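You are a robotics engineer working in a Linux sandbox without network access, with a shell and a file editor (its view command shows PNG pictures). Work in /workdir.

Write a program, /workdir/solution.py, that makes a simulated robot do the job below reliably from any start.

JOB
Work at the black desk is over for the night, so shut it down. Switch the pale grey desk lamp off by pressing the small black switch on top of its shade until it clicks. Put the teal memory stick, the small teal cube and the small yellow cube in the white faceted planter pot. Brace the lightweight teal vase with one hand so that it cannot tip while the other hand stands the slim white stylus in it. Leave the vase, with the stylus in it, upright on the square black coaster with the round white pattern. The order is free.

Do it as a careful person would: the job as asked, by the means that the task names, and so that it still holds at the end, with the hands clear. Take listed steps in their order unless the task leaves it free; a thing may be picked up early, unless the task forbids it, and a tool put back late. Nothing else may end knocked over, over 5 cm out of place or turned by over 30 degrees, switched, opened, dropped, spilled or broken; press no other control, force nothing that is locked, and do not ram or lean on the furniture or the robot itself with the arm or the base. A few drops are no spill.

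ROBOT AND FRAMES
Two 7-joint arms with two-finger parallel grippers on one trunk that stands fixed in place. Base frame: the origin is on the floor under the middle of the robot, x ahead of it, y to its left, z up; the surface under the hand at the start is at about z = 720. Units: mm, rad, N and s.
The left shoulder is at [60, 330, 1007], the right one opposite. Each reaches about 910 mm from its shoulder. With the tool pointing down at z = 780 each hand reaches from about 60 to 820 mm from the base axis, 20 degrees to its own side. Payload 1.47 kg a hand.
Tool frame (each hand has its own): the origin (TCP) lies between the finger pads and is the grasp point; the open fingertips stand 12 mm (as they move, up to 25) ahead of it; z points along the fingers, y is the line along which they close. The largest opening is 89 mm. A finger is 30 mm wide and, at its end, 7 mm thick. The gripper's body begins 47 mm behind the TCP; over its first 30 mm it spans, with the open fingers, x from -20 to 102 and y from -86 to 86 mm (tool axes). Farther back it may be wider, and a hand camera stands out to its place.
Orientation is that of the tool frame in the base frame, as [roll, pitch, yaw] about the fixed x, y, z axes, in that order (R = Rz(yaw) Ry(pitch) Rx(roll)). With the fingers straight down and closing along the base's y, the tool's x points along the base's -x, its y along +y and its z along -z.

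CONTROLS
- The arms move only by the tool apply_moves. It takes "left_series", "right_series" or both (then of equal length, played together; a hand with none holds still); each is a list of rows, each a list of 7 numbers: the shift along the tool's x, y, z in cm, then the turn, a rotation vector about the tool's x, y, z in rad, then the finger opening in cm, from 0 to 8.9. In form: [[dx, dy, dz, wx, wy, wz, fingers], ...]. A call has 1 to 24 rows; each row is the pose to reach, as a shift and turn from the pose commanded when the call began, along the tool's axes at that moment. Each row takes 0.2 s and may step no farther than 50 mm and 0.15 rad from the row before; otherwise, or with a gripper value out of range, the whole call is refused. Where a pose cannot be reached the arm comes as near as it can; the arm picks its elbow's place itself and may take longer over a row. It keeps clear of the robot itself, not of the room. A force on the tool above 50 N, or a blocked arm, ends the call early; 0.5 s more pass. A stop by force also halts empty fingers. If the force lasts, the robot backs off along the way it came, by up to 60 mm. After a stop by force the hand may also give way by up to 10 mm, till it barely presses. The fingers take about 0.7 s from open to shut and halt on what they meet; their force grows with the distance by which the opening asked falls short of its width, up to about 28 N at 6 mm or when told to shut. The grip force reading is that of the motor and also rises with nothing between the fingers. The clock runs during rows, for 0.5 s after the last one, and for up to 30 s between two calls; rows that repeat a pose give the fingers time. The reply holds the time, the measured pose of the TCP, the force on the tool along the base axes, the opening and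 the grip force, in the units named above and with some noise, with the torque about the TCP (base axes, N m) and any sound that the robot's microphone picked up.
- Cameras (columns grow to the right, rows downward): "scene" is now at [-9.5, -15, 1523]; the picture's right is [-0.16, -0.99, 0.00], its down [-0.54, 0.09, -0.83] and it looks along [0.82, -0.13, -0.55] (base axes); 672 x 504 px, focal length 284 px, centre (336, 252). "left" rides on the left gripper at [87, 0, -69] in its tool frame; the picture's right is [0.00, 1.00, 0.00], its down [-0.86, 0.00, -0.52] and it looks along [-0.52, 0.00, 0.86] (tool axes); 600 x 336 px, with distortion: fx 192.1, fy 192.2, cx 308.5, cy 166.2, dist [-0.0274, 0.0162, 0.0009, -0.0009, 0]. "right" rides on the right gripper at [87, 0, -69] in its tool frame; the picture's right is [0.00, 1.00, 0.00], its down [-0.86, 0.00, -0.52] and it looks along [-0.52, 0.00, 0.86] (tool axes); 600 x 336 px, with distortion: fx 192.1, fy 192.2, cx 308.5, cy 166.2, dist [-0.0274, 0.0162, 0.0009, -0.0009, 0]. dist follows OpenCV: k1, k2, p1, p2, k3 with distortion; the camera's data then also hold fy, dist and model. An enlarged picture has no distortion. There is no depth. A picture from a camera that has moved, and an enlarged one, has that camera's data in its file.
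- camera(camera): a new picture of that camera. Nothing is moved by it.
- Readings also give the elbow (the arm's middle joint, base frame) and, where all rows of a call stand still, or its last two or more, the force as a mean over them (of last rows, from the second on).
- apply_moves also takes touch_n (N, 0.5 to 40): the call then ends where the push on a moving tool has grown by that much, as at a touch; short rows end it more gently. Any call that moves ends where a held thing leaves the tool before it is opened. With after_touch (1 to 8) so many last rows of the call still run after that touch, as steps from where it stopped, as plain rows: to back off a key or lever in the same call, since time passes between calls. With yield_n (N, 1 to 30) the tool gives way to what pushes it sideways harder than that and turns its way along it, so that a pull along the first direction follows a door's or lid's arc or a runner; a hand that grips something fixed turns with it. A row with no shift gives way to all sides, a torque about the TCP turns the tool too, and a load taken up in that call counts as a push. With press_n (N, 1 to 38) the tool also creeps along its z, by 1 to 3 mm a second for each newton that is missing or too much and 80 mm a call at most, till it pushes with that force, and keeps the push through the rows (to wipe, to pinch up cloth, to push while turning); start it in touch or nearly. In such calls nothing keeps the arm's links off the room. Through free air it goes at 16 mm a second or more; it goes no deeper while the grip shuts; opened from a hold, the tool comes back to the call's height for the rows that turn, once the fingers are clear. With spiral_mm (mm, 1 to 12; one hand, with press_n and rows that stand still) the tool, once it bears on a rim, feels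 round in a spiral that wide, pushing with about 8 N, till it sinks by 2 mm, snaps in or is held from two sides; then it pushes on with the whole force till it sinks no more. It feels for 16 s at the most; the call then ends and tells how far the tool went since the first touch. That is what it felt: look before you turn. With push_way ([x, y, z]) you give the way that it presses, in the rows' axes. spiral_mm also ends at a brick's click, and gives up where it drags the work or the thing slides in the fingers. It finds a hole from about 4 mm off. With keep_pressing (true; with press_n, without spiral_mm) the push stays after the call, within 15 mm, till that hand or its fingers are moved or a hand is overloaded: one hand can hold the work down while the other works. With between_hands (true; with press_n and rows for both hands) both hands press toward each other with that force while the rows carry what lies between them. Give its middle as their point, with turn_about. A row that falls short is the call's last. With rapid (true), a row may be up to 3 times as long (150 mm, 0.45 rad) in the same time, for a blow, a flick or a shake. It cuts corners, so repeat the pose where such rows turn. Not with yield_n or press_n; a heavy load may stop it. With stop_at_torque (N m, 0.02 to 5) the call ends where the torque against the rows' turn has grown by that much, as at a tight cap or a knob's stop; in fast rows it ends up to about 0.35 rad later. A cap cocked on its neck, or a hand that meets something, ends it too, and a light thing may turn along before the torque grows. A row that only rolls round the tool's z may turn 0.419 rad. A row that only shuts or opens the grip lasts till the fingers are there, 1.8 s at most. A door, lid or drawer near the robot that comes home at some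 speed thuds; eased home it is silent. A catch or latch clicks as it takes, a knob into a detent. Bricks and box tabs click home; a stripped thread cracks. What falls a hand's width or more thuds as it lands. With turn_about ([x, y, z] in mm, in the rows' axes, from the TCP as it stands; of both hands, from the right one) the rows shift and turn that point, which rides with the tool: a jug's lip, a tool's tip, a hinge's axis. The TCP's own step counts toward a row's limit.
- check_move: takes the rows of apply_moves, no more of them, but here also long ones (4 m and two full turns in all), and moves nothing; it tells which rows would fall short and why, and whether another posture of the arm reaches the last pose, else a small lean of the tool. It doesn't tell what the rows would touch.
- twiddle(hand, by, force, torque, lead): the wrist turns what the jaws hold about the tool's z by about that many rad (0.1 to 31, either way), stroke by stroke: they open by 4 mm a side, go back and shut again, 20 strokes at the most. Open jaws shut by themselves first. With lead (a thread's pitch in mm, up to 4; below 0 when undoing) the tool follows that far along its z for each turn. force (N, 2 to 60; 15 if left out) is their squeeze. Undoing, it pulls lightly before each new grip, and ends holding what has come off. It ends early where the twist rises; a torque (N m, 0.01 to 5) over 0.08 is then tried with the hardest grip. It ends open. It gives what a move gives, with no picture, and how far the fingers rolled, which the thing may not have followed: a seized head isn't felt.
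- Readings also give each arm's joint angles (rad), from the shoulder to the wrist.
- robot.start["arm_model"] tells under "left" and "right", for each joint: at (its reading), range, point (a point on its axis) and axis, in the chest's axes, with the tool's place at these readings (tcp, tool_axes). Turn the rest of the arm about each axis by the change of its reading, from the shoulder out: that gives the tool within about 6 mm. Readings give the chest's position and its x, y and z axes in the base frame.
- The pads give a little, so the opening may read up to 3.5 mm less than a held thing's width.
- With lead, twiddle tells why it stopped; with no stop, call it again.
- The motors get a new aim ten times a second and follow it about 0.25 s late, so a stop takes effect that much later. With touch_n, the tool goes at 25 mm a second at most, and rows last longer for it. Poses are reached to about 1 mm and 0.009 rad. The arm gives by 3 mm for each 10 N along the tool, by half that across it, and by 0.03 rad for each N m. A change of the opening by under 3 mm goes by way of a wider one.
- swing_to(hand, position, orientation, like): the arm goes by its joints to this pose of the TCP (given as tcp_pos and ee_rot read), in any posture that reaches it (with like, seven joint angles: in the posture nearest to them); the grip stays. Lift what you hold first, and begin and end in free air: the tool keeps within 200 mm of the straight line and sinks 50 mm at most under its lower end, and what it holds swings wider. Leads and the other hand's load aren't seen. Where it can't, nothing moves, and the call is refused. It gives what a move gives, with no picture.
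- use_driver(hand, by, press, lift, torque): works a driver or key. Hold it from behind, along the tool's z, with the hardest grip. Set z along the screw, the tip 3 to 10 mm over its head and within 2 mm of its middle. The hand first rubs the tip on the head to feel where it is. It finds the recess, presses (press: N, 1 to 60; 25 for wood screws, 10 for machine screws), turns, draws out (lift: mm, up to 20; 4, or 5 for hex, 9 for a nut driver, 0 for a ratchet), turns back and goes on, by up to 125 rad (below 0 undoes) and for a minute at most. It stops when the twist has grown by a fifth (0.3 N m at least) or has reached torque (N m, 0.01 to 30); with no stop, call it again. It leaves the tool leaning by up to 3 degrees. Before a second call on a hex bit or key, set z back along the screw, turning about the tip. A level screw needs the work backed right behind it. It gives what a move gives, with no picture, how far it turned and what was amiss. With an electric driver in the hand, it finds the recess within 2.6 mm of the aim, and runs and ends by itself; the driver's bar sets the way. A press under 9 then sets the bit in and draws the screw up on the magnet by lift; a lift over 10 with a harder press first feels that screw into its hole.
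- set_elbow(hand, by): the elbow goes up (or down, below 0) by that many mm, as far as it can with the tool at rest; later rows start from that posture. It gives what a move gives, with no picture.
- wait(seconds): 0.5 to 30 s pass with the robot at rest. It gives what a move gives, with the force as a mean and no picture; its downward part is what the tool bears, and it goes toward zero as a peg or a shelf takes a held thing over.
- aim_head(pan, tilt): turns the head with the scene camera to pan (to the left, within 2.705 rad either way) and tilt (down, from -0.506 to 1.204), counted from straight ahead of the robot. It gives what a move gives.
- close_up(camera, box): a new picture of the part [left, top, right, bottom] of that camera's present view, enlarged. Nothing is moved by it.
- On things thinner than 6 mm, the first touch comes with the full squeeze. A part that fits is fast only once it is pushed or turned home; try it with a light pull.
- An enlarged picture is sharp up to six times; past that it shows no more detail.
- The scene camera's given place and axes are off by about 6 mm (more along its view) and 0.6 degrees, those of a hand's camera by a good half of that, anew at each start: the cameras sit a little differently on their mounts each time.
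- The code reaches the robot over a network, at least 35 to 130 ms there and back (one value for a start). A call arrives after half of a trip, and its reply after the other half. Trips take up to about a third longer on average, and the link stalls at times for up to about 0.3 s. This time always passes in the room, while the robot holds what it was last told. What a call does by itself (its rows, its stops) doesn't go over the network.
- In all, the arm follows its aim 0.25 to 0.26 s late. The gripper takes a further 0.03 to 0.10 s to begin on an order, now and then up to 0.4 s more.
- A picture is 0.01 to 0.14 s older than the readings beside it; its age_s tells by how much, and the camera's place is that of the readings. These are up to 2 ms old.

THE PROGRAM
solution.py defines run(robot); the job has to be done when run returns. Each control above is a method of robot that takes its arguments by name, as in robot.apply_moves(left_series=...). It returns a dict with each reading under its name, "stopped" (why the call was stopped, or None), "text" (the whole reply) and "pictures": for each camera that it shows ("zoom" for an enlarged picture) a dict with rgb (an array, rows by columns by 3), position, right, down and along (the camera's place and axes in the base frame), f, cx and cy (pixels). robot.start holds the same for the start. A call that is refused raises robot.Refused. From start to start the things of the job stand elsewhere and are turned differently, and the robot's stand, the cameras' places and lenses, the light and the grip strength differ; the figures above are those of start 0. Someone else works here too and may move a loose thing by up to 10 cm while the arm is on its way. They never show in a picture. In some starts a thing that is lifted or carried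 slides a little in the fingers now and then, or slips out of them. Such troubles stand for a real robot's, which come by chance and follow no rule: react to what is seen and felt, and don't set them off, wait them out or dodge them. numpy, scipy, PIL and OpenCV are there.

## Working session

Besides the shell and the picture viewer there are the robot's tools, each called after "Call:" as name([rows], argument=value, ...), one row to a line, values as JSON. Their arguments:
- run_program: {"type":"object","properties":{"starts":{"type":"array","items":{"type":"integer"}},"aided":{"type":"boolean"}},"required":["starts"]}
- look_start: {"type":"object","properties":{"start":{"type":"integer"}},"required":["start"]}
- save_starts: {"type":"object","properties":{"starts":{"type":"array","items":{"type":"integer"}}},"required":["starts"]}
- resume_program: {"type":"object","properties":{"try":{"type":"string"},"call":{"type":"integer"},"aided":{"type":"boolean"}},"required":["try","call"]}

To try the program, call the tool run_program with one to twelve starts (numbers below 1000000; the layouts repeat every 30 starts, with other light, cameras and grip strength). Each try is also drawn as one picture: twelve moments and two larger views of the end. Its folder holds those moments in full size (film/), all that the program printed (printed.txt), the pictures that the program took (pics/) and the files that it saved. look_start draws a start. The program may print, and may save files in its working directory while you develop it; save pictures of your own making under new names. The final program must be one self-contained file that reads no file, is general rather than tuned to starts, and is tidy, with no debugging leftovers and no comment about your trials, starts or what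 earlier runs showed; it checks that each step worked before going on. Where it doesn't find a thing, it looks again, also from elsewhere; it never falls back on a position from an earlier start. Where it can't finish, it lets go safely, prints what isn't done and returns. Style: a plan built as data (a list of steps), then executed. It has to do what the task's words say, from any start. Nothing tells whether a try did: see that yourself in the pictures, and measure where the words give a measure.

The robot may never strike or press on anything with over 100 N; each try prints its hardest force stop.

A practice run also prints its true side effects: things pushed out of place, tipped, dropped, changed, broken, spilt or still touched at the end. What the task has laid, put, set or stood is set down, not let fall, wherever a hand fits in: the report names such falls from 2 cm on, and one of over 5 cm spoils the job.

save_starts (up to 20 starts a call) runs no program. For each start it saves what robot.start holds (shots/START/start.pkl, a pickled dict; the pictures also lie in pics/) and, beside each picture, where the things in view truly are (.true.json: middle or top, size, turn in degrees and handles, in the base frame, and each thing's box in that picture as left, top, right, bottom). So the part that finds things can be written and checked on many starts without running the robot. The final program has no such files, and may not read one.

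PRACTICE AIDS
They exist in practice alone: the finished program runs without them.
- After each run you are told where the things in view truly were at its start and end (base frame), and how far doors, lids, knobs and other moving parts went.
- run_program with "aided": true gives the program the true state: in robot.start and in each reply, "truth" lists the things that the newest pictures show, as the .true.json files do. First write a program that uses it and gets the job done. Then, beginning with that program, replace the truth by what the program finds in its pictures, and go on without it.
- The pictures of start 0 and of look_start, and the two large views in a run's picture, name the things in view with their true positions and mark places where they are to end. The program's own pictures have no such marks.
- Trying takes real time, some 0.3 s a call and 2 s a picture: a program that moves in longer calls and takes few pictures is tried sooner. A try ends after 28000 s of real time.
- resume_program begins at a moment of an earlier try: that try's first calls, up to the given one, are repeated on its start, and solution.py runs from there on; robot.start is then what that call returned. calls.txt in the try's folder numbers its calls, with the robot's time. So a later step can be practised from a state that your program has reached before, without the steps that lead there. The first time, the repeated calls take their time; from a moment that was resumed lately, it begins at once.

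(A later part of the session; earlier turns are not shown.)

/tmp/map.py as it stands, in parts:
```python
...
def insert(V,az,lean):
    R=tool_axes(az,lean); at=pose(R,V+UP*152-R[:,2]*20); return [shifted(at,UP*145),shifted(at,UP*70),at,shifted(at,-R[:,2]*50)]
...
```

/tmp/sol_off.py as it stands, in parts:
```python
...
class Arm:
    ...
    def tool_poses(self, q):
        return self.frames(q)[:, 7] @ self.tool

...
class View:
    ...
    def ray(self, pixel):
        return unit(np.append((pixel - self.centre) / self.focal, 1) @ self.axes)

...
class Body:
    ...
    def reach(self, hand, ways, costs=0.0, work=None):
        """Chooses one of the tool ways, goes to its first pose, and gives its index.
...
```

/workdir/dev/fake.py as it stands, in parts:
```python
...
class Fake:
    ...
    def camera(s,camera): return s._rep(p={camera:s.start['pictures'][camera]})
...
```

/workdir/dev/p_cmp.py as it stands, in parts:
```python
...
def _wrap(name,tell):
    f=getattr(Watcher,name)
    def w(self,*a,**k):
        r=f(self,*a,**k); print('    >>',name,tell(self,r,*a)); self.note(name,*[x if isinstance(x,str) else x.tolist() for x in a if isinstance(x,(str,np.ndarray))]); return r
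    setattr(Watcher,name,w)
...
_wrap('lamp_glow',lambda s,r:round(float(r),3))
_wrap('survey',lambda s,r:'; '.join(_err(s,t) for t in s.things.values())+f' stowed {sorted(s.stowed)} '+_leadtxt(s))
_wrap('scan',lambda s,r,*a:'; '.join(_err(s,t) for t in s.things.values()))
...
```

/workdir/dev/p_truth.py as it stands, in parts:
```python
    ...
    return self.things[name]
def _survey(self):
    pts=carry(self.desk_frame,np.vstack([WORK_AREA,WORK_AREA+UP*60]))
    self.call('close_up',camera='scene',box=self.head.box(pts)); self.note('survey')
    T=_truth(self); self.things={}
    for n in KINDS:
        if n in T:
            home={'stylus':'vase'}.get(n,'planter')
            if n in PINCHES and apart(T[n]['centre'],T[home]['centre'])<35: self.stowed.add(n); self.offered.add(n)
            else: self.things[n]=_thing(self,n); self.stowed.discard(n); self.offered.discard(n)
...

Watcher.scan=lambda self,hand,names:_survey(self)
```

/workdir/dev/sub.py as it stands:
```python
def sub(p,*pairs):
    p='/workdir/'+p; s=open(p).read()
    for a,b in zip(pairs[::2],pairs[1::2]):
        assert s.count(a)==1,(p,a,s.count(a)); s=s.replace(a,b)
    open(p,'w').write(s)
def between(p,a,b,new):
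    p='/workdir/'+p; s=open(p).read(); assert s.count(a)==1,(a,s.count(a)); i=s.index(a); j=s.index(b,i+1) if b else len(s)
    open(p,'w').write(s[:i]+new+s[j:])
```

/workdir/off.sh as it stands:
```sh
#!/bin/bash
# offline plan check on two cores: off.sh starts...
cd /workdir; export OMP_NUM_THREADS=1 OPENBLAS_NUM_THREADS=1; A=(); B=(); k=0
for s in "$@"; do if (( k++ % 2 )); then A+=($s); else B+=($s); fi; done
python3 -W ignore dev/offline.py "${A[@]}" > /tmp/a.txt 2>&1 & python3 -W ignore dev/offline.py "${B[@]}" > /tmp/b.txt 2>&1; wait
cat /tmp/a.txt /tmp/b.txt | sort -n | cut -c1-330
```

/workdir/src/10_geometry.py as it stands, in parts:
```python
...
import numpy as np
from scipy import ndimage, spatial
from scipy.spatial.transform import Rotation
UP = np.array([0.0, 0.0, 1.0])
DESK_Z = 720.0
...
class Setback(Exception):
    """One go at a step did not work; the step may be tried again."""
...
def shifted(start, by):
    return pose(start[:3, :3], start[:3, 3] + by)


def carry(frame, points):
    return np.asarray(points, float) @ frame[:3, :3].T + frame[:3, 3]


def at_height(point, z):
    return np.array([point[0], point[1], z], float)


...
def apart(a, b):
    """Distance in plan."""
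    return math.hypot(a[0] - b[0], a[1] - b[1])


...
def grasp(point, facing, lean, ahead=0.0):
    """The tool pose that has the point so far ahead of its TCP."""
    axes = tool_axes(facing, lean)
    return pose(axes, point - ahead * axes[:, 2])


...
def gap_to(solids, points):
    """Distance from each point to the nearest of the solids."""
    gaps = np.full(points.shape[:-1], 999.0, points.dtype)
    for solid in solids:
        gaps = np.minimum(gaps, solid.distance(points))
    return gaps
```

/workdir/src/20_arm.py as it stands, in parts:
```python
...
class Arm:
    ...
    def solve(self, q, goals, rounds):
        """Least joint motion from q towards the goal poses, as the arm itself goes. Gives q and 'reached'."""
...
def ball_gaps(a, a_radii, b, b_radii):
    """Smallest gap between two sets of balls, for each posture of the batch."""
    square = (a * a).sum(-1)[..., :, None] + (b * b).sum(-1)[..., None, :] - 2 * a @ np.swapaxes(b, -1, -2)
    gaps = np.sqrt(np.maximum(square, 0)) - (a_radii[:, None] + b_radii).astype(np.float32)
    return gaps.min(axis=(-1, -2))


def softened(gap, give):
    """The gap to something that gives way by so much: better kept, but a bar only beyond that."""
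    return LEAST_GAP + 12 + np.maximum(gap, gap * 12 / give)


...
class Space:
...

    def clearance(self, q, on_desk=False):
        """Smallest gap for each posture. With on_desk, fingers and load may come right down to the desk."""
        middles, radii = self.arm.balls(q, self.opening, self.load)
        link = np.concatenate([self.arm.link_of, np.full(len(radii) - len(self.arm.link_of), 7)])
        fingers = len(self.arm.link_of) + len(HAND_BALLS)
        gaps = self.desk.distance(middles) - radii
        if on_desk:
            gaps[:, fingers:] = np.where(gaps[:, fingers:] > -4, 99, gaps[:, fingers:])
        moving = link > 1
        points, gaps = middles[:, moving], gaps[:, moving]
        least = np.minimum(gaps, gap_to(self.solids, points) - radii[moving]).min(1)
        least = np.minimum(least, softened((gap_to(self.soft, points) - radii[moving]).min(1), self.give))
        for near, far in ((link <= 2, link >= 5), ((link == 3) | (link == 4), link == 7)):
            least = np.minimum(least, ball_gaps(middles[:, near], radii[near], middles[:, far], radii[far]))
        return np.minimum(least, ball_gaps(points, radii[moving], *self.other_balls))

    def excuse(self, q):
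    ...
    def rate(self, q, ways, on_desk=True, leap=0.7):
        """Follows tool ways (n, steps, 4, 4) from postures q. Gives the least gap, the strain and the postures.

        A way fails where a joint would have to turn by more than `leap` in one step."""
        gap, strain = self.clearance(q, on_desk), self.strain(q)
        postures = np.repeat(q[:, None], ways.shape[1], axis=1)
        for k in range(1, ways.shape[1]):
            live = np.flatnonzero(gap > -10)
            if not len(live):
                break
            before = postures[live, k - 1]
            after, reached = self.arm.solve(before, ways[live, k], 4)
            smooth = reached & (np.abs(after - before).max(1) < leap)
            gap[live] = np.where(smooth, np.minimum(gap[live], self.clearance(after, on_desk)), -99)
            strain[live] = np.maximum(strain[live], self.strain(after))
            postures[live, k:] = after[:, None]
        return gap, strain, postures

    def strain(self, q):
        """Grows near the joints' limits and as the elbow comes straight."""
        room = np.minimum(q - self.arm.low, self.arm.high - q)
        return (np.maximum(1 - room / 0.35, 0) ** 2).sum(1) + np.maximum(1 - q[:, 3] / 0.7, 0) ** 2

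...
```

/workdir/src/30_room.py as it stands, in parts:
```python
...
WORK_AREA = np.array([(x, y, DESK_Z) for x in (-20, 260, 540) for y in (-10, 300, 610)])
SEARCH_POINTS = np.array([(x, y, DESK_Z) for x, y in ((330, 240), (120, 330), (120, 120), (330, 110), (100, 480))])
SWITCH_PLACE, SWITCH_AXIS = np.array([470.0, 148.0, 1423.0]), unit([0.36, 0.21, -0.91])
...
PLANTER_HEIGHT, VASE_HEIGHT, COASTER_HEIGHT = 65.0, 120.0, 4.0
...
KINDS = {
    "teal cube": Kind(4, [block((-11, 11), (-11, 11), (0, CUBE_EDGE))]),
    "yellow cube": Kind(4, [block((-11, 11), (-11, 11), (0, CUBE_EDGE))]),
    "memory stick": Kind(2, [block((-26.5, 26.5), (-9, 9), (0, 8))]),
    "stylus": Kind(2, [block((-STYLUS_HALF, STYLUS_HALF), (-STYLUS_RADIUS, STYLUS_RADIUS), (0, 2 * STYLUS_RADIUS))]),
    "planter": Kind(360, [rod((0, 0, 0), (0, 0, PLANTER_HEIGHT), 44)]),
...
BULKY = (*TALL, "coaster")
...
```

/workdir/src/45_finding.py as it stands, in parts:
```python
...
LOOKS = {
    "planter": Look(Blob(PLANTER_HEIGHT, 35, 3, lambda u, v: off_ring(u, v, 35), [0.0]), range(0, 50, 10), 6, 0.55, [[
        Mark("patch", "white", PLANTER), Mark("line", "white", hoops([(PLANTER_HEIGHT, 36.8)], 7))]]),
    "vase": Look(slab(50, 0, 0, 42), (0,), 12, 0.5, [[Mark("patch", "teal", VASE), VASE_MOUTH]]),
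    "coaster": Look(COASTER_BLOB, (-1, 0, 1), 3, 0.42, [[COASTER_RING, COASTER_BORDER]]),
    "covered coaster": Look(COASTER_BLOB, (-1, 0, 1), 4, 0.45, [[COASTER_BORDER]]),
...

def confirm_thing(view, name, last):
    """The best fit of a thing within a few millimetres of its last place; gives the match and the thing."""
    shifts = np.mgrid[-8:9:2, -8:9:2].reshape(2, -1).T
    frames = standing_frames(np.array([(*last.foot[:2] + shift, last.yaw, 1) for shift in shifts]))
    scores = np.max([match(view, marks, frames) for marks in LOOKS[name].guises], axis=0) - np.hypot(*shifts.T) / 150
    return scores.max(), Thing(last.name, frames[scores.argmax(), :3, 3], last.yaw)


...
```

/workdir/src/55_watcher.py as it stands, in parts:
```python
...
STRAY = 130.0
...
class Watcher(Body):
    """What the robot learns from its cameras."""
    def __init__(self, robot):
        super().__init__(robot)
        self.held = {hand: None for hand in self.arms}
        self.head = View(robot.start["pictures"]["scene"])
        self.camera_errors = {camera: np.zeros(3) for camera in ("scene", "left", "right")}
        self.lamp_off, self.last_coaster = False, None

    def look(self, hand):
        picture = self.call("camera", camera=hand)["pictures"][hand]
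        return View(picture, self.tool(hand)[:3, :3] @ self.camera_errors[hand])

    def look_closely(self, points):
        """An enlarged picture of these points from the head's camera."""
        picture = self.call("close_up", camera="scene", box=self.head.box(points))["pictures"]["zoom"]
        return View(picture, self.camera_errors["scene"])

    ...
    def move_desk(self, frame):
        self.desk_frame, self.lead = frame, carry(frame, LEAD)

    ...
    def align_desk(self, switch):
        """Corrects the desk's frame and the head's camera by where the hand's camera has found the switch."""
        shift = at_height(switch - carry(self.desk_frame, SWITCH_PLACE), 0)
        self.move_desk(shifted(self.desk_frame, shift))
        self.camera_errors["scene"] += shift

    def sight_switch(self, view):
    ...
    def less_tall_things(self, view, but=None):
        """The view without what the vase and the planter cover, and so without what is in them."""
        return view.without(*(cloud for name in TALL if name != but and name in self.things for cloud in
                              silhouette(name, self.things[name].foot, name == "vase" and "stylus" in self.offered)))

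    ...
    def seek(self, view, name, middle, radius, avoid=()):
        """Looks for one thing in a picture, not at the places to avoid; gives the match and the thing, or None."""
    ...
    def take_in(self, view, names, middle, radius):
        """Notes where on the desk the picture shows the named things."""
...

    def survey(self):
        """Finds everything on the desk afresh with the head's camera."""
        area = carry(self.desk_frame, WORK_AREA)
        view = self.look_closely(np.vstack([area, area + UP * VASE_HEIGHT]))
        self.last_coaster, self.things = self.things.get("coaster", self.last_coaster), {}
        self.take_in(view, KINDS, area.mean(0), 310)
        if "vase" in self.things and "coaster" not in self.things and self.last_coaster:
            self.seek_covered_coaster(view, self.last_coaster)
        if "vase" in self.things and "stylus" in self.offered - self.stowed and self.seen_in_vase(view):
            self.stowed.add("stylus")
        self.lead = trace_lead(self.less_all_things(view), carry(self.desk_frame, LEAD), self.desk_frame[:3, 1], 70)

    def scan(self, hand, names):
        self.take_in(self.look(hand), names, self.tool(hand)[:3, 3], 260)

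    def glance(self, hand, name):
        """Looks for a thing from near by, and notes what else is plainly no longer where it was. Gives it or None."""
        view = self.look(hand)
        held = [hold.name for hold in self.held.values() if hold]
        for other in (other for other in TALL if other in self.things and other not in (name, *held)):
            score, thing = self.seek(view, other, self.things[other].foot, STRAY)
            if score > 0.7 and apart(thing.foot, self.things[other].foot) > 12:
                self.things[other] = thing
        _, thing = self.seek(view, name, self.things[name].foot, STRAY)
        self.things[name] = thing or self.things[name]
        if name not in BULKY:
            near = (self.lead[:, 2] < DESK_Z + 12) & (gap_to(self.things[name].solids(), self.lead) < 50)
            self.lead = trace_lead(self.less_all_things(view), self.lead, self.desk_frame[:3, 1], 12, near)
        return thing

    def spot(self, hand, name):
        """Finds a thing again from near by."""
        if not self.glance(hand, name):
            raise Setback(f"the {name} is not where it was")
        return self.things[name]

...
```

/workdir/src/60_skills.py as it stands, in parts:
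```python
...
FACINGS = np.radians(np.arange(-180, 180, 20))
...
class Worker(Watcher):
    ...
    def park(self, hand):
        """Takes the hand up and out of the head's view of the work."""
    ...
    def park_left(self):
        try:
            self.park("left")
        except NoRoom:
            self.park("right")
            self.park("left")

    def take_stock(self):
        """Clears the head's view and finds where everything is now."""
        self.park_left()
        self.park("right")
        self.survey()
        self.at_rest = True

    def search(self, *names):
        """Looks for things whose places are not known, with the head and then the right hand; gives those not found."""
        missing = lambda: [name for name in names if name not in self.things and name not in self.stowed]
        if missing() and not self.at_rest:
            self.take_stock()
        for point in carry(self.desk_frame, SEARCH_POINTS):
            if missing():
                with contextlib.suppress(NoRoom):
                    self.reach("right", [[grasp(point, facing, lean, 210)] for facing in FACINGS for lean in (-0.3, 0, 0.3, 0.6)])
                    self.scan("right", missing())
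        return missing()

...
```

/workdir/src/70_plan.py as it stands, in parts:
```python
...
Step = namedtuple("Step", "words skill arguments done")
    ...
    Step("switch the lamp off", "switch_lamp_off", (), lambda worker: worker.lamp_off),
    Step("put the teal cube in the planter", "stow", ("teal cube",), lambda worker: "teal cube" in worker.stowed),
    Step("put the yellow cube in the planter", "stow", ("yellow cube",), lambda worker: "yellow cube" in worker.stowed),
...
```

View /tmp/m.png

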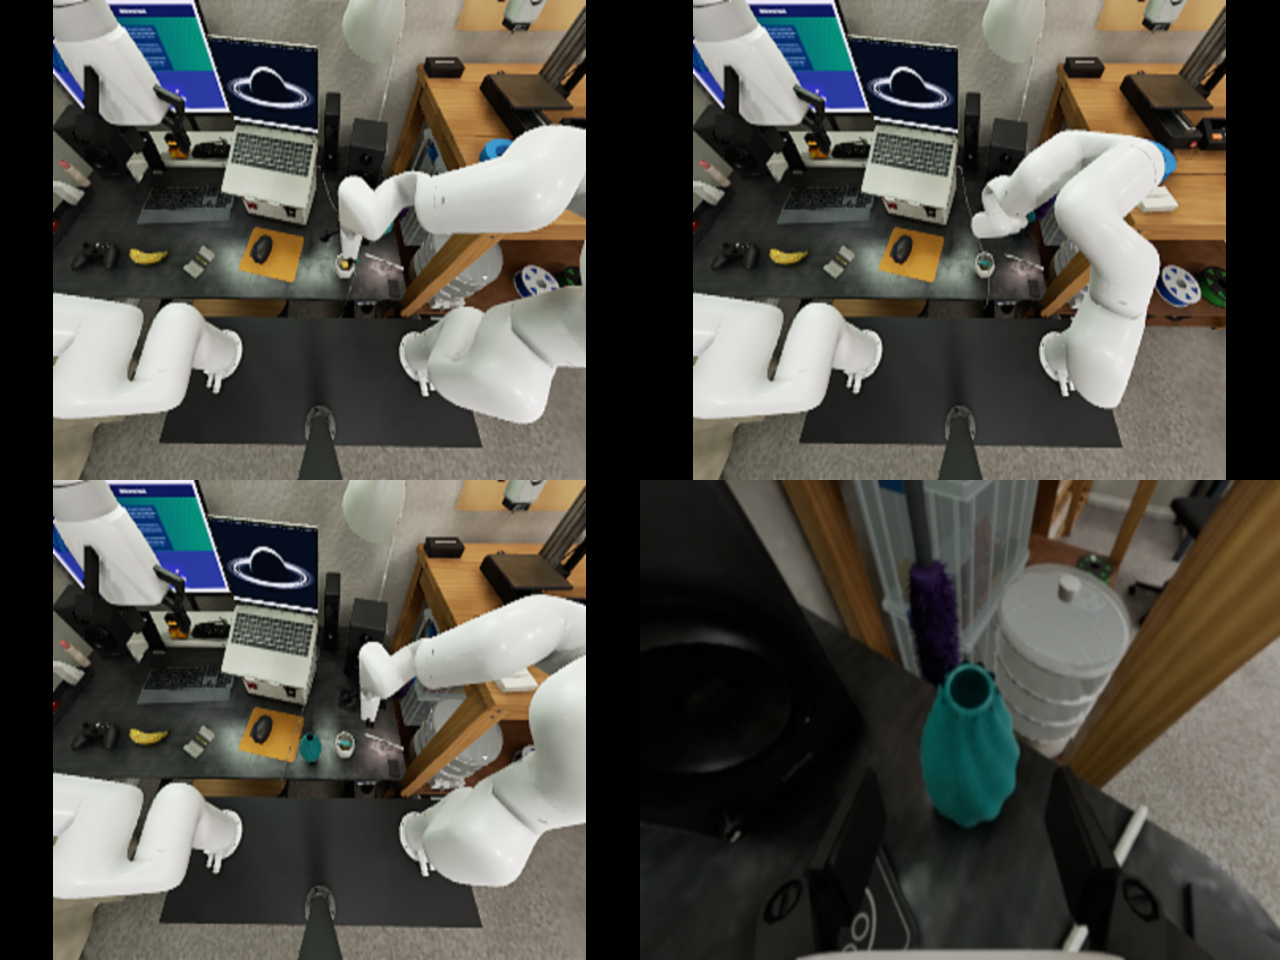

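```bash
cd /workdir; python3 - <<'E'
import sys; sys.path.insert(0,'dev')
from sub import *
sub('src/20_arm.py',
'''    def clearance(self, q, on_desk=False):
        """Smallest gap for each posture. With on_desk, fingers and load may come right down to the desk."""
''','''    def clearance(self, q):
        return self.gaps(q, False)[0]

    def gaps(self, q, on_desk):
        """For each posture the smallest gap, and that to the soft things alone.

        With on_desk, fingers and load may come right down to the desk."""
''',
'''        least = np.minimum(gaps, gap_to(self.solids, points) - radii[moving]).min(1)
        least = np.minimum(least, softened((gap_to(self.soft, points) - radii[moving]).min(1), self.give))
''','''        soft = (gap_to(self.soft, points) - radii[moving]).min(1)
        least = np.minimum(np.minimum(gaps, gap_to(self.solids, points) - radii[moving]).min(1), softened(soft, self.give))
''',
'''        return np.minimum(least, ball_gaps(points, radii[moving], *self.other_balls))
''','''        return np.minimum(least, ball_gaps(points, radii[moving], *self.other_balls)), soft
''')
between('src/20_arm.py','''        A way fails where a joint''','''    def strain(self''','''        A way fails where a joint would have to turn by more than `leap` in one step, or where the hand goes so far
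        across the desk in touch with something soft that it may drag that along."""
        (gap, soft), strain = self.gaps(q, on_desk), self.strain(q)
        postures, dragged = np.repeat(q[:, None], ways.shape[1], axis=1), np.zeros(len(q))
        across = np.abs(np.diff((ways[..., :3, 3] - 80 * ways[..., :3, 2]) @ self.desk.rotation[:, 1], axis=1))
        for k in range(1, ways.shape[1]):
            live = np.flatnonzero(gap > -10)
            if not len(live):
                break
            before = postures[live, k - 1]
            after, reached = self.arm.solve(before, ways[live, k], 4)
            least, near = self.gaps(after, on_desk)
            in_touch = np.clip((8 - np.minimum(soft[live], near)) / (np.abs(soft[live] - near) + 0.01), 0, 1)
            dragged[live] = (dragged[live] + across[live, k - 1] * in_touch) * (in_touch > 0)
            smooth = reached & (np.abs(after - before).max(1) < leap) & (dragged[live] < 2.5 * self.give)
            gap[live], soft[live] = np.where(smooth, np.minimum(gap[live], least), -99), near
            strain[live] = np.maximum(strain[live], self.strain(after) + dragged[live] / 50)
            postures[live, k:] = after[:, None]
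        return gap, strain, postures

''')
sub('src/10_geometry.py','from scipy import ndimage, spatial','from scipy import ndimage, optimize, spatial')
sub('src/55_watcher.py',
'''        self.lamp_off, self.last_coaster = False, None
''','''        self.lamp_off, self.head_aligned, self.last_coaster = False, False, None
        # Where each thing was expected when a hand's camera last failed to see it.
        self.missed = {}
''',
'''        """Corrects the desk's frame and the head's camera by where the hand's camera has found the switch."""
        shift = at_height(switch - carry(self.desk_frame, SWITCH_PLACE), 0)
        self.move_desk(shifted(self.desk_frame, shift))
        self.camera_errors["scene"] += shift
''','''        """Corrects the desk's frame by where the hand's camera has found the switch."""
        self.move_desk(shifted(self.desk_frame, at_height(switch - carry(self.desk_frame, SWITCH_PLACE), 0)))
''',
'''    def survey(self):
        """Finds everything on the desk afresh with the head's camera."""
        area = carry(self.desk_frame, WORK_AREA)
        view = self.look_closely(np.vstack([area, area + UP * VASE_HEIGHT]))
        self.last_coaster, self.things = self.things.get("coaster", self.last_coaster), {}
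        self.take_in(view, KINDS, area.mean(0), 310)
''','''    def overview(self):
        area = carry(self.desk_frame, WORK_AREA)
        return self.look_closely(np.vstack([area, area + UP * VASE_HEIGHT]))

    def survey(self, view):
        """Finds everything on the desk afresh in an overview."""
        self.last_coaster, self.things = self.things.get("coaster", self.last_coaster), {}
        self.take_in(view, KINDS, carry(self.desk_frame, WORK_AREA).mean(0), 310)
''',
'''    def scan(self, hand, names):''','''    def align_head(self, overview):
        """Learns how far the head's camera is off, from the things that the right hand's camera sees as well."""
        view = self.look("right")
        fits = [(thing, *self.seek(view, name, thing.foot, 35)) for name, thing in self.things.items()]
        pairs = [(thing.foot - overview.position, seen.foot - thing.foot) for thing, score, seen in fits if seen and score > 0.7]

        def misses(error):
            return np.concatenate([0.1 * error] + [(error - ray * error[2] / ray[2] - shift)[:2] for ray, shift in pairs])

        error = optimize.least_squares(misses, np.zeros(3), loss="soft_l1", f_scale=1.5).x
        self.camera_errors["scene"] += error
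        overview.position += error
        self.survey(overview)
        self.head_aligned = True

    def scan(self, hand, names):''',
'''        _, thing = self.seek(view, name, self.things[name].foot, STRAY)
''','''        _, thing = self.seek(view, name, self.things[name].foot, STRAY)
        if not thing and name not in BULKY:
            score, thing = confirm_thing(self.less_tall_things(view), self.things[name])
            thing = thing if score > 0.55 * LOOKS[name].least else None
''',
'''        """Finds a thing again from near by."""
        if not self.glance(hand, name):
            raise Setback(f"the {name} is not where it was")
''','''        """Finds a thing again from near by. Where the head has found it anew after a miss, the head is trusted."""
        expected = self.things[name].foot
        if not self.glance(hand, name) and not (name in self.missed and apart(self.missed.pop(name), expected) < 10):
            self.missed[name] = expected
            raise Setback(f"the {name} is not to be seen where it was")
''')
sub('src/45_finding.py','def confirm_thing(view, name, last):','def confirm_thing(view, last):','LOOKS[name].guises], axis=0) - np.hypot','LOOKS[last.name].guises], axis=0) - np.hypot')
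sub('src/60_skills.py',
'''        """Clears the head's view and finds where everything is now."""
        self.park_left()
        self.park("right")
        self.survey()
        self.at_rest = True
''','''        """Clears the head's view and finds where everything is now; gives the picture."""
        self.park_left()
        self.park("right")
        overview = self.overview()
        self.survey(overview)
        self.at_rest = True
        return overview

    def hover(self, point):
        """Takes the right hand to where its camera overlooks the desk round a point, given in the desk's frame."""
        point = carry(self.desk_frame, point)
        self.reach("right", [[grasp(point, facing, lean, 210)] for facing in FACINGS for lean in (-0.3, 0, 0.3, 0.6)])

    def get_bearings(self):
        """Looks the desk over with the head, and checks that against a look from the right hand."""
        overview = self.take_stock()
        self.hover(WORK_MIDDLE)
        self.align_head(overview)
''',
'''        for point in carry(self.desk_frame, SEARCH_POINTS):''','''        for point in SEARCH_POINTS:''',
'''                    self.reach("right", [[grasp(point, facing, lean, 210)] for facing in FACINGS for lean in (-0.3, 0, 0.3, 0.6)])
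''','''                    self.hover(point)
''')
sub('src/30_room.py','SEARCH_POINTS =','WORK_MIDDLE = np.array([170.0, 230.0, DESK_Z])\nSEARCH_POINTS =')
sub('src/70_plan.py','''    Step("put the teal cube''','''    Step("find the things on the desk", "get_bearings", (), lambda worker: worker.head_aligned),
    Step("put the teal cube''')
sub('dev/p_cmp.py',"_wrap('survey',lambda s,r:","_wrap('align_head',lambda s,r,v:s.camera_errors['scene'].round(1))\n_wrap('survey',lambda s,r,v:")
sub('dev/p_truth.py','def _survey(self):','def _survey(self,view=None):','Watcher.scan=','Watcher.overview=lambda s:None; Watcher.align_head=lambda s,v:setattr(s,"head_aligned",True)\nWatcher.scan=')
E
cat dev/offline.py dev/fake.py
```

```text
import sys,io,os,time,contextlib,traceback; sys.path.insert(0,'/workdir/dev'); os.chdir('/tmp')
from fake import *
S=load(); Body=S['Body']
def one(s,verbose):
    S['RANDOM']=np.random.default_rng(s); f=Fake(s,S); W=[]; init=S['Watcher'].__init__
    def i2(self,r): init(self,r); W.append(self); f.worker=self
    S['Watcher'].__init__=i2; low={}; stage=['']
    def hook(h,q):
        w=W[0]; old=w.readings; w.readings={**old,**f.r}
        sp=w.space(h,max(f.r[h+'_opening'],1),without=list(w.things)+['lamp cap','vase']); sp.load=None; soft=sp.soft; sp.soft=[]
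        g=sp.clearance(q[None],True)[0]; m,r=w.arms[h].balls(q[None],f.r[h+'_opening']); lead=(S['gap_to'](soft,m)-r).min(); w.readings=old
        if g<8: print('   TIGHT',h,round(g),np.round(f.r[h+'_tcp_pos']))
        low['gap']=min(low.get('gap',99),g); low['lead']=min(low.get('lead',99),lead); low['strain']=max(low.get('strain',0),sp.strain(q[None])[0])
    f.hook=hook; out=io.StringIO(); t=time.time(); res='ok'
    try:
        with contextlib.redirect_stdout(sys.stdout if verbose else out): S['run'](f)
    except Exception as e:
        res=repr(e)+' '+' '.join(x.name for x in traceback.extract_tb(e.__traceback__)[1:] if x.name!='_w')
        if verbose: traceback.print_exc()
    S['Watcher'].__init__=init; o=out.getvalue()
    print(s,res,'sim %.0f cpu %.0f calls %d swings %d'%(f.t,time.time()-t,f.n,f.swings),{k:round(float(v),1) for k,v in low.items()},'short',o.count('FALLS'),[l[14:] for l in o.split('\n') if l.startswith(('== carry','== put_'))][:-1],[l for l in o.split('\n') if l and l[0] not in ' =' and not l.startswith(('desk','cubes','The desk'))],flush=True)
    open(f'/tmp/off{s}.txt','w').write(o)
a=sys.argv[1:]; v='-v' in a
for s in [int(x) for x in a if x!='-v']: one(s,v)
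"A kinematic stand-in for the robot, to try plans offline."
import os,pickle,json,numpy as np,time
from scipy.spatial.transform import Rotation
WID={'test cube':21,'memory stick':17,'stylus':8,'printed vase':83}
class Fake:
    class Refused(Exception): pass
    def __init__(s,start,S,verbose=True):
        s.start=pickle.load(open(f'/workdir/shots/{start%30}/start.pkl','rb')); s.S=S; s.v=verbose
        s.arms={h:S['Arm'](h,s.start) for h in ('left','right')}; s.t=0; s.n=0; s.hold={'left':None,'right':None}; s.hook=None; s.swings=0; s.ax={}; s.rng=np.random.default_rng(start); s.trouble=start>=30; s.moves=2; s.slips=1
        s.T=json.load(open(f'/workdir/shots/{start%30}/pics/000_scene.true.json'))['things']
        for c in ('right','left'):
            s.T+=[t for t in json.load(open(f'/workdir/shots/{start%30}/pics/000_{c}.true.json'))['things'] if t['name'] not in [u['name'] for u in s.T]]
        s.start['truth']=json.loads(json.dumps(s.T)); s.r=dict(s.start)
    def _set(s,h,q):
        T=s.arms[h].tool_poses(q[None])[0]
        s.r[h+'_joint angles']=list(q); s.r[h+'_tcp_pos']=list(T[:3,3]); s.r[h+'_ee_rot']=list(Rotation.from_matrix(T[:3,:3]).as_euler('xyz'))
        if s.hold[h]:
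            for (t,c),a in zip(s.hold[h],s.ax[h]):
                t['centre']=list(T[:3,:3]@c+T[:3,3]); a=T[:3,:3]@a; t['yaw']=np.degrees(np.arctan2(a[1],a[0]))
        if s.hook: s.hook(h,q)
    def _rep(s,**k): s.n+=1; return dict(s.r,stopped=None,text='click' if 0 else '',pictures=k.get('p',{}),time=round(s.t,1),truth=json.loads(json.dumps(s.T)))
    def swing_to(s,hand,position,orientation,like):
        d=np.abs(np.array(like)-s.r[hand+'_joint angles']).max(); s.t+=.6+d*1.2; s.swings+=1
        s._set(hand,np.array(like)); return s._rep()
    def apply_moves(s,**k):
        for h in s.arms:
            rows=k.get(h+'_series')
            if not rows: continue
            q=np.array(s.r[h+'_joint angles']);T0=s.arms[h].tool_poses(q[None])[0]; s.t+=.5+.2*len(rows); prev=np.zeros(6)
            for row in rows:
                assert np.linalg.norm(np.array(row[:3])-prev[:3])<=5 and (Rotation.from_rotvec(prev[3:]).inv()*Rotation.from_rotvec(row[3:6])).magnitude()<=.15,'row too long'; prev=np.array(row[:6])
                T=T0@s.S['pose'](Rotation.from_rotvec(row[3:6]).as_matrix(),np.array(row[:3])*10)
                q,ok=s.arms[h].solve(q[None],T,8);q=q[0]
                if not ok[0]: print('  FALLS SHORT',h,np.round(T[:3,3]),q.round(2))
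                if not s.hold[h]: s.r[h+'_opening']=row[6]*10
                elif row[6]>0: s.hold[h]=None; s.r[h+'_opening']=row[6]*10
                s._set(h,q)
            if rows[-1][6]==0 and not s.hold[h] and len(rows)==1:
                c=[(max(0,np.linalg.norm((T[:3,3]-t['centre'])[:2])-{'stylus':60,'memory stick':15}.get(t['name'],0)),i) for i,t in enumerate(s.T) if t['name'] in WID and abs(T[2,3]-t['centre'][2])<60]
                c=[(abs(d)-20*(s.T[i]['name']=='printed vase'),i) for d,i in c if abs(d)<20]
                if c:
                    t=s.T[min(c)[1]]; ts=[t]+[u for u in s.T if t['name']=='printed vase' and u['name']=='stylus' and u['centre'][2]>770 and h=='right']
                    s.hold[h]=[(u,T[:3,:3].T@(u['centre']-T[:3,3])) for u in ts]; s.r[h+'_opening']=WID[t['name']]
                    if t['name']=='printed vase': s.r[h+'_opening']=83 if T[2,3]<800 else 68
                    if t['name']=='memory stick' and abs(np.cos(np.radians(t['yaw']))*T[0,1]+np.sin(np.radians(t['yaw']))*T[1,1])>.7: s.r[h+'_opening']=53
                    s.ax[h]=[T[:3,:3].T@[np.cos(np.radians(u['yaw'])),np.sin(np.radians(u['yaw'])),0] for u in ts]
            if s.trouble and len(rows)>8:
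                if s.hold[h] and s.slips and s.hold[h][0][0]['name']!='printed vase' and s.rng.random()<.12 and not 'touch_n' in k:
                    t=s.hold[h][0][0]; s.hold[h]=None; s.r[h+'_opening']=0; s.slips-=1; t['centre'][2]=724; s.shove(t,60,'slip'); return dict(s._rep(),stopped='the held thing left the tool')
                near=[t for t in s.T if t['name'] in (*WID,'coaster','printed planter') and 50<np.linalg.norm(T[:3,3]-t['centre'])<150 and s.loose(t)]
                if near and s.moves and s.rng.random()<.25 and not 'touch_n' in k: s.moves-=1; s.shove(near[s.rng.integers(len(near))],100,'move')
        return s._rep()
    def loose(s,t):
        return all(t is not u for h in s.hold.values() for u,_ in h or []) and all(u is t or np.hypot(*np.subtract(u['centre'],t['centre'])[:2])>25 for u in s.T)
    def shove(s,t,by,what):
        S=s.S; w=s.worker; name={'printed vase':'vase','printed planter':'planter','test cube':'teal cube'}.get(t['name'],t['name']); r={'vase':50,'planter':48,'coaster':60,'stylus':10}.get(name,25)
        others=w.in_room(S['FURNITURE'].values())+[x for u in s.T if u is not t for n in [{'printed vase':'vase','printed planter':'planter','test cube':'teal cube'}.get(u['name'],u['name'])] if n in S['KINDS'] for x in S['Thing'](n,S['at_height'](u['centre'],720),np.radians(u['yaw'])).solids()]
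        for _ in range(200):
            c=np.array(t['centre'])+S['heading'](s.rng.uniform(0,7))*s.rng.uniform(.4,1)*by; P=np.array([S['at_height'](c,725)+k*S['heading'](np.radians(t['yaw']))*(name=='stylus') for k in (-83,-40,0,40,83)])
            L=S['carry'](np.linalg.inv(w.desk_frame),P)
            if S['gap_to'](others,P).min()>r+8 and L[:,:2].min()>r*.7 and L[:,0].max()<430 and L[:,1].max()<500:
                print(what,name,np.round(t['centre'][:2]),np.round(c[:2])); t['centre']=list(c); return
    def camera(s,camera): return s._rep(p={camera:s.start['pictures'][camera]})
    def __getattr__(s,n):
        return lambda **k: s._rep()
def load():
    S={'FAKE':1}; exec(compile(open(os.environ.get('SOL','/workdir/solution.py')).read(),'solution.py','exec'),S); return S
```

```bash
cd /workdir; python3 - <<'E'
import sys; sys.path.insert(0,'dev')
from sub import *
sub('src/55_watcher.py','''        expected = self.things[name].foot
        if not self.glance(hand, name) and not (name in self.missed and apart(self.missed.pop(name), expected) < 10):
''','''        expected, missed = self.things[name].foot, self.missed.pop(name, None)
        if not self.glance(hand, name) and (missed is None or apart(missed, expected) > 10):
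''')
sub('dev/offline.py',"        if g<8:","""        T=w.arms[h].tool_poses(q[None])[0]; y=(T[:3,3]-80*T[:3,2])@w.desk_frame[:3,1]; run,y0=stage[0].get(h,(0,y)); run=(run+abs(y-y0))*(lead<4); stage[0][h]=(run,y); low['drag']=max(low.get('drag',0),run)
        if g<8:""","stage=['']","stage=[{}]")
E
./build.sh dev/p_log.py dev/p_truth.py && cp solution.py /tmp/sol_off.py; ./build.sh dev/p_log.py dev/p_cmp.py; time SOL=/tmp/sol_off.py ./off.sh 18 4 14 29 8 3
```

```text
2039 solution.py
2011 solution.py
3 TypeError('Space.clearance() takes 2 positional arguments but 3 were given') run carry_out attempt switch_lamp_off find_switch reach grip play _call call apply_moves _set hook sim 1 cpu 0 calls 0 swings 0 {} short 0 [] []
4 TypeError('Space.clearance() takes 2 positional arguments but 3 were given') run carry_out attempt switch_lamp_off find_switch reach grip play _call call apply_moves _set hook sim 1 cpu 0 calls 0 swings 0 {} short 0 [] []
8 TypeError('Space.clearance() takes 2 positional arguments but 3 were given') run carry_out attempt switch_lamp_off find_switch reach grip play _call call apply_moves _set hook sim 1 cpu 0 calls 0 swings 0 {} short 0 [] []
14 TypeError('Space.clearance() takes 2 positional arguments but 3 were given') run carry_out attempt switch_lamp_off find_switch reach grip play _call call apply_moves _set hook sim 1 cpu 0 calls 0 swings 0 {} short 0 [] []
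18 TypeError('Space.clearance() takes 2 positional arguments but 3 were given') run carry_out attempt switch_lamp_off find_switch reach grip play _call call apply_moves _set hook sim 1 cpu 0 calls 0 swings 0 {} short 0 [] []
29 TypeError('Space.clearance() takes 2 positional arguments but 3 were given') run carry_out attempt switch_lamp_off find_switch reach grip play _call call apply_moves _set hook sim 1 cpu 0 calls 0 swings 0 {} short 0 [] []
real	0m1.422s
user	0m2.088s
sys	0m0.319s
```

```bash
cd /workdir; sed -i 's/g=sp.clearance(q\[None\],True)\[0\]/g=sp.gaps(q[None],True)[0][0]/' dev/offline.py; grep -n "clearance(.*,.*desk" src/*.py; time SOL=/tmp/sol_off.py ./off.sh 18 4 14 29 8 3
```

```text
3 ok sim 176 cpu 45 calls 115 swings 1 {'drag': 0.0, 'gap': 19.3, 'lead': 8.7, 'strain': 0.4} short 0 ['[ 510. -110.  720.]'] []
4 ok sim 167 cpu 54 calls 108 swings 0 {'drag': 29.5, 'gap': 15.3, 'lead': -22.7, 'strain': 0.1} short 0 [] ['Setback: the right hand has no room to take the yellow cube.']
8 ok sim 163 cpu 42 calls 104 swings 0 {'drag': 0.0, 'gap': 13.8, 'lead': 27.4, 'strain': 0.1} short 0 [] []
14 ok sim 164 cpu 44 calls 103 swings 0 {'drag': 10.0, 'gap': 18.9, 'lead': 3.2, 'strain': 0.1} short 0 [] []
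18 ok sim 180 cpu 54 calls 116 swings 0 {'drag': 14.4, 'gap': 20.6, 'lead': -4.4, 'strain': 0.1} short 0 ['[ 285. -235.  720.]'] []
29 ok sim 185 cpu 48 calls 117 swings 0 {'drag': 0.0, 'gap': -18.2, 'lead': 17.0, 'strain': 0.4} short 0 ['[ 442. -442.  720.]'] []
real	2m27.896s
user	4m38.177s
sys	0m2.549s
```

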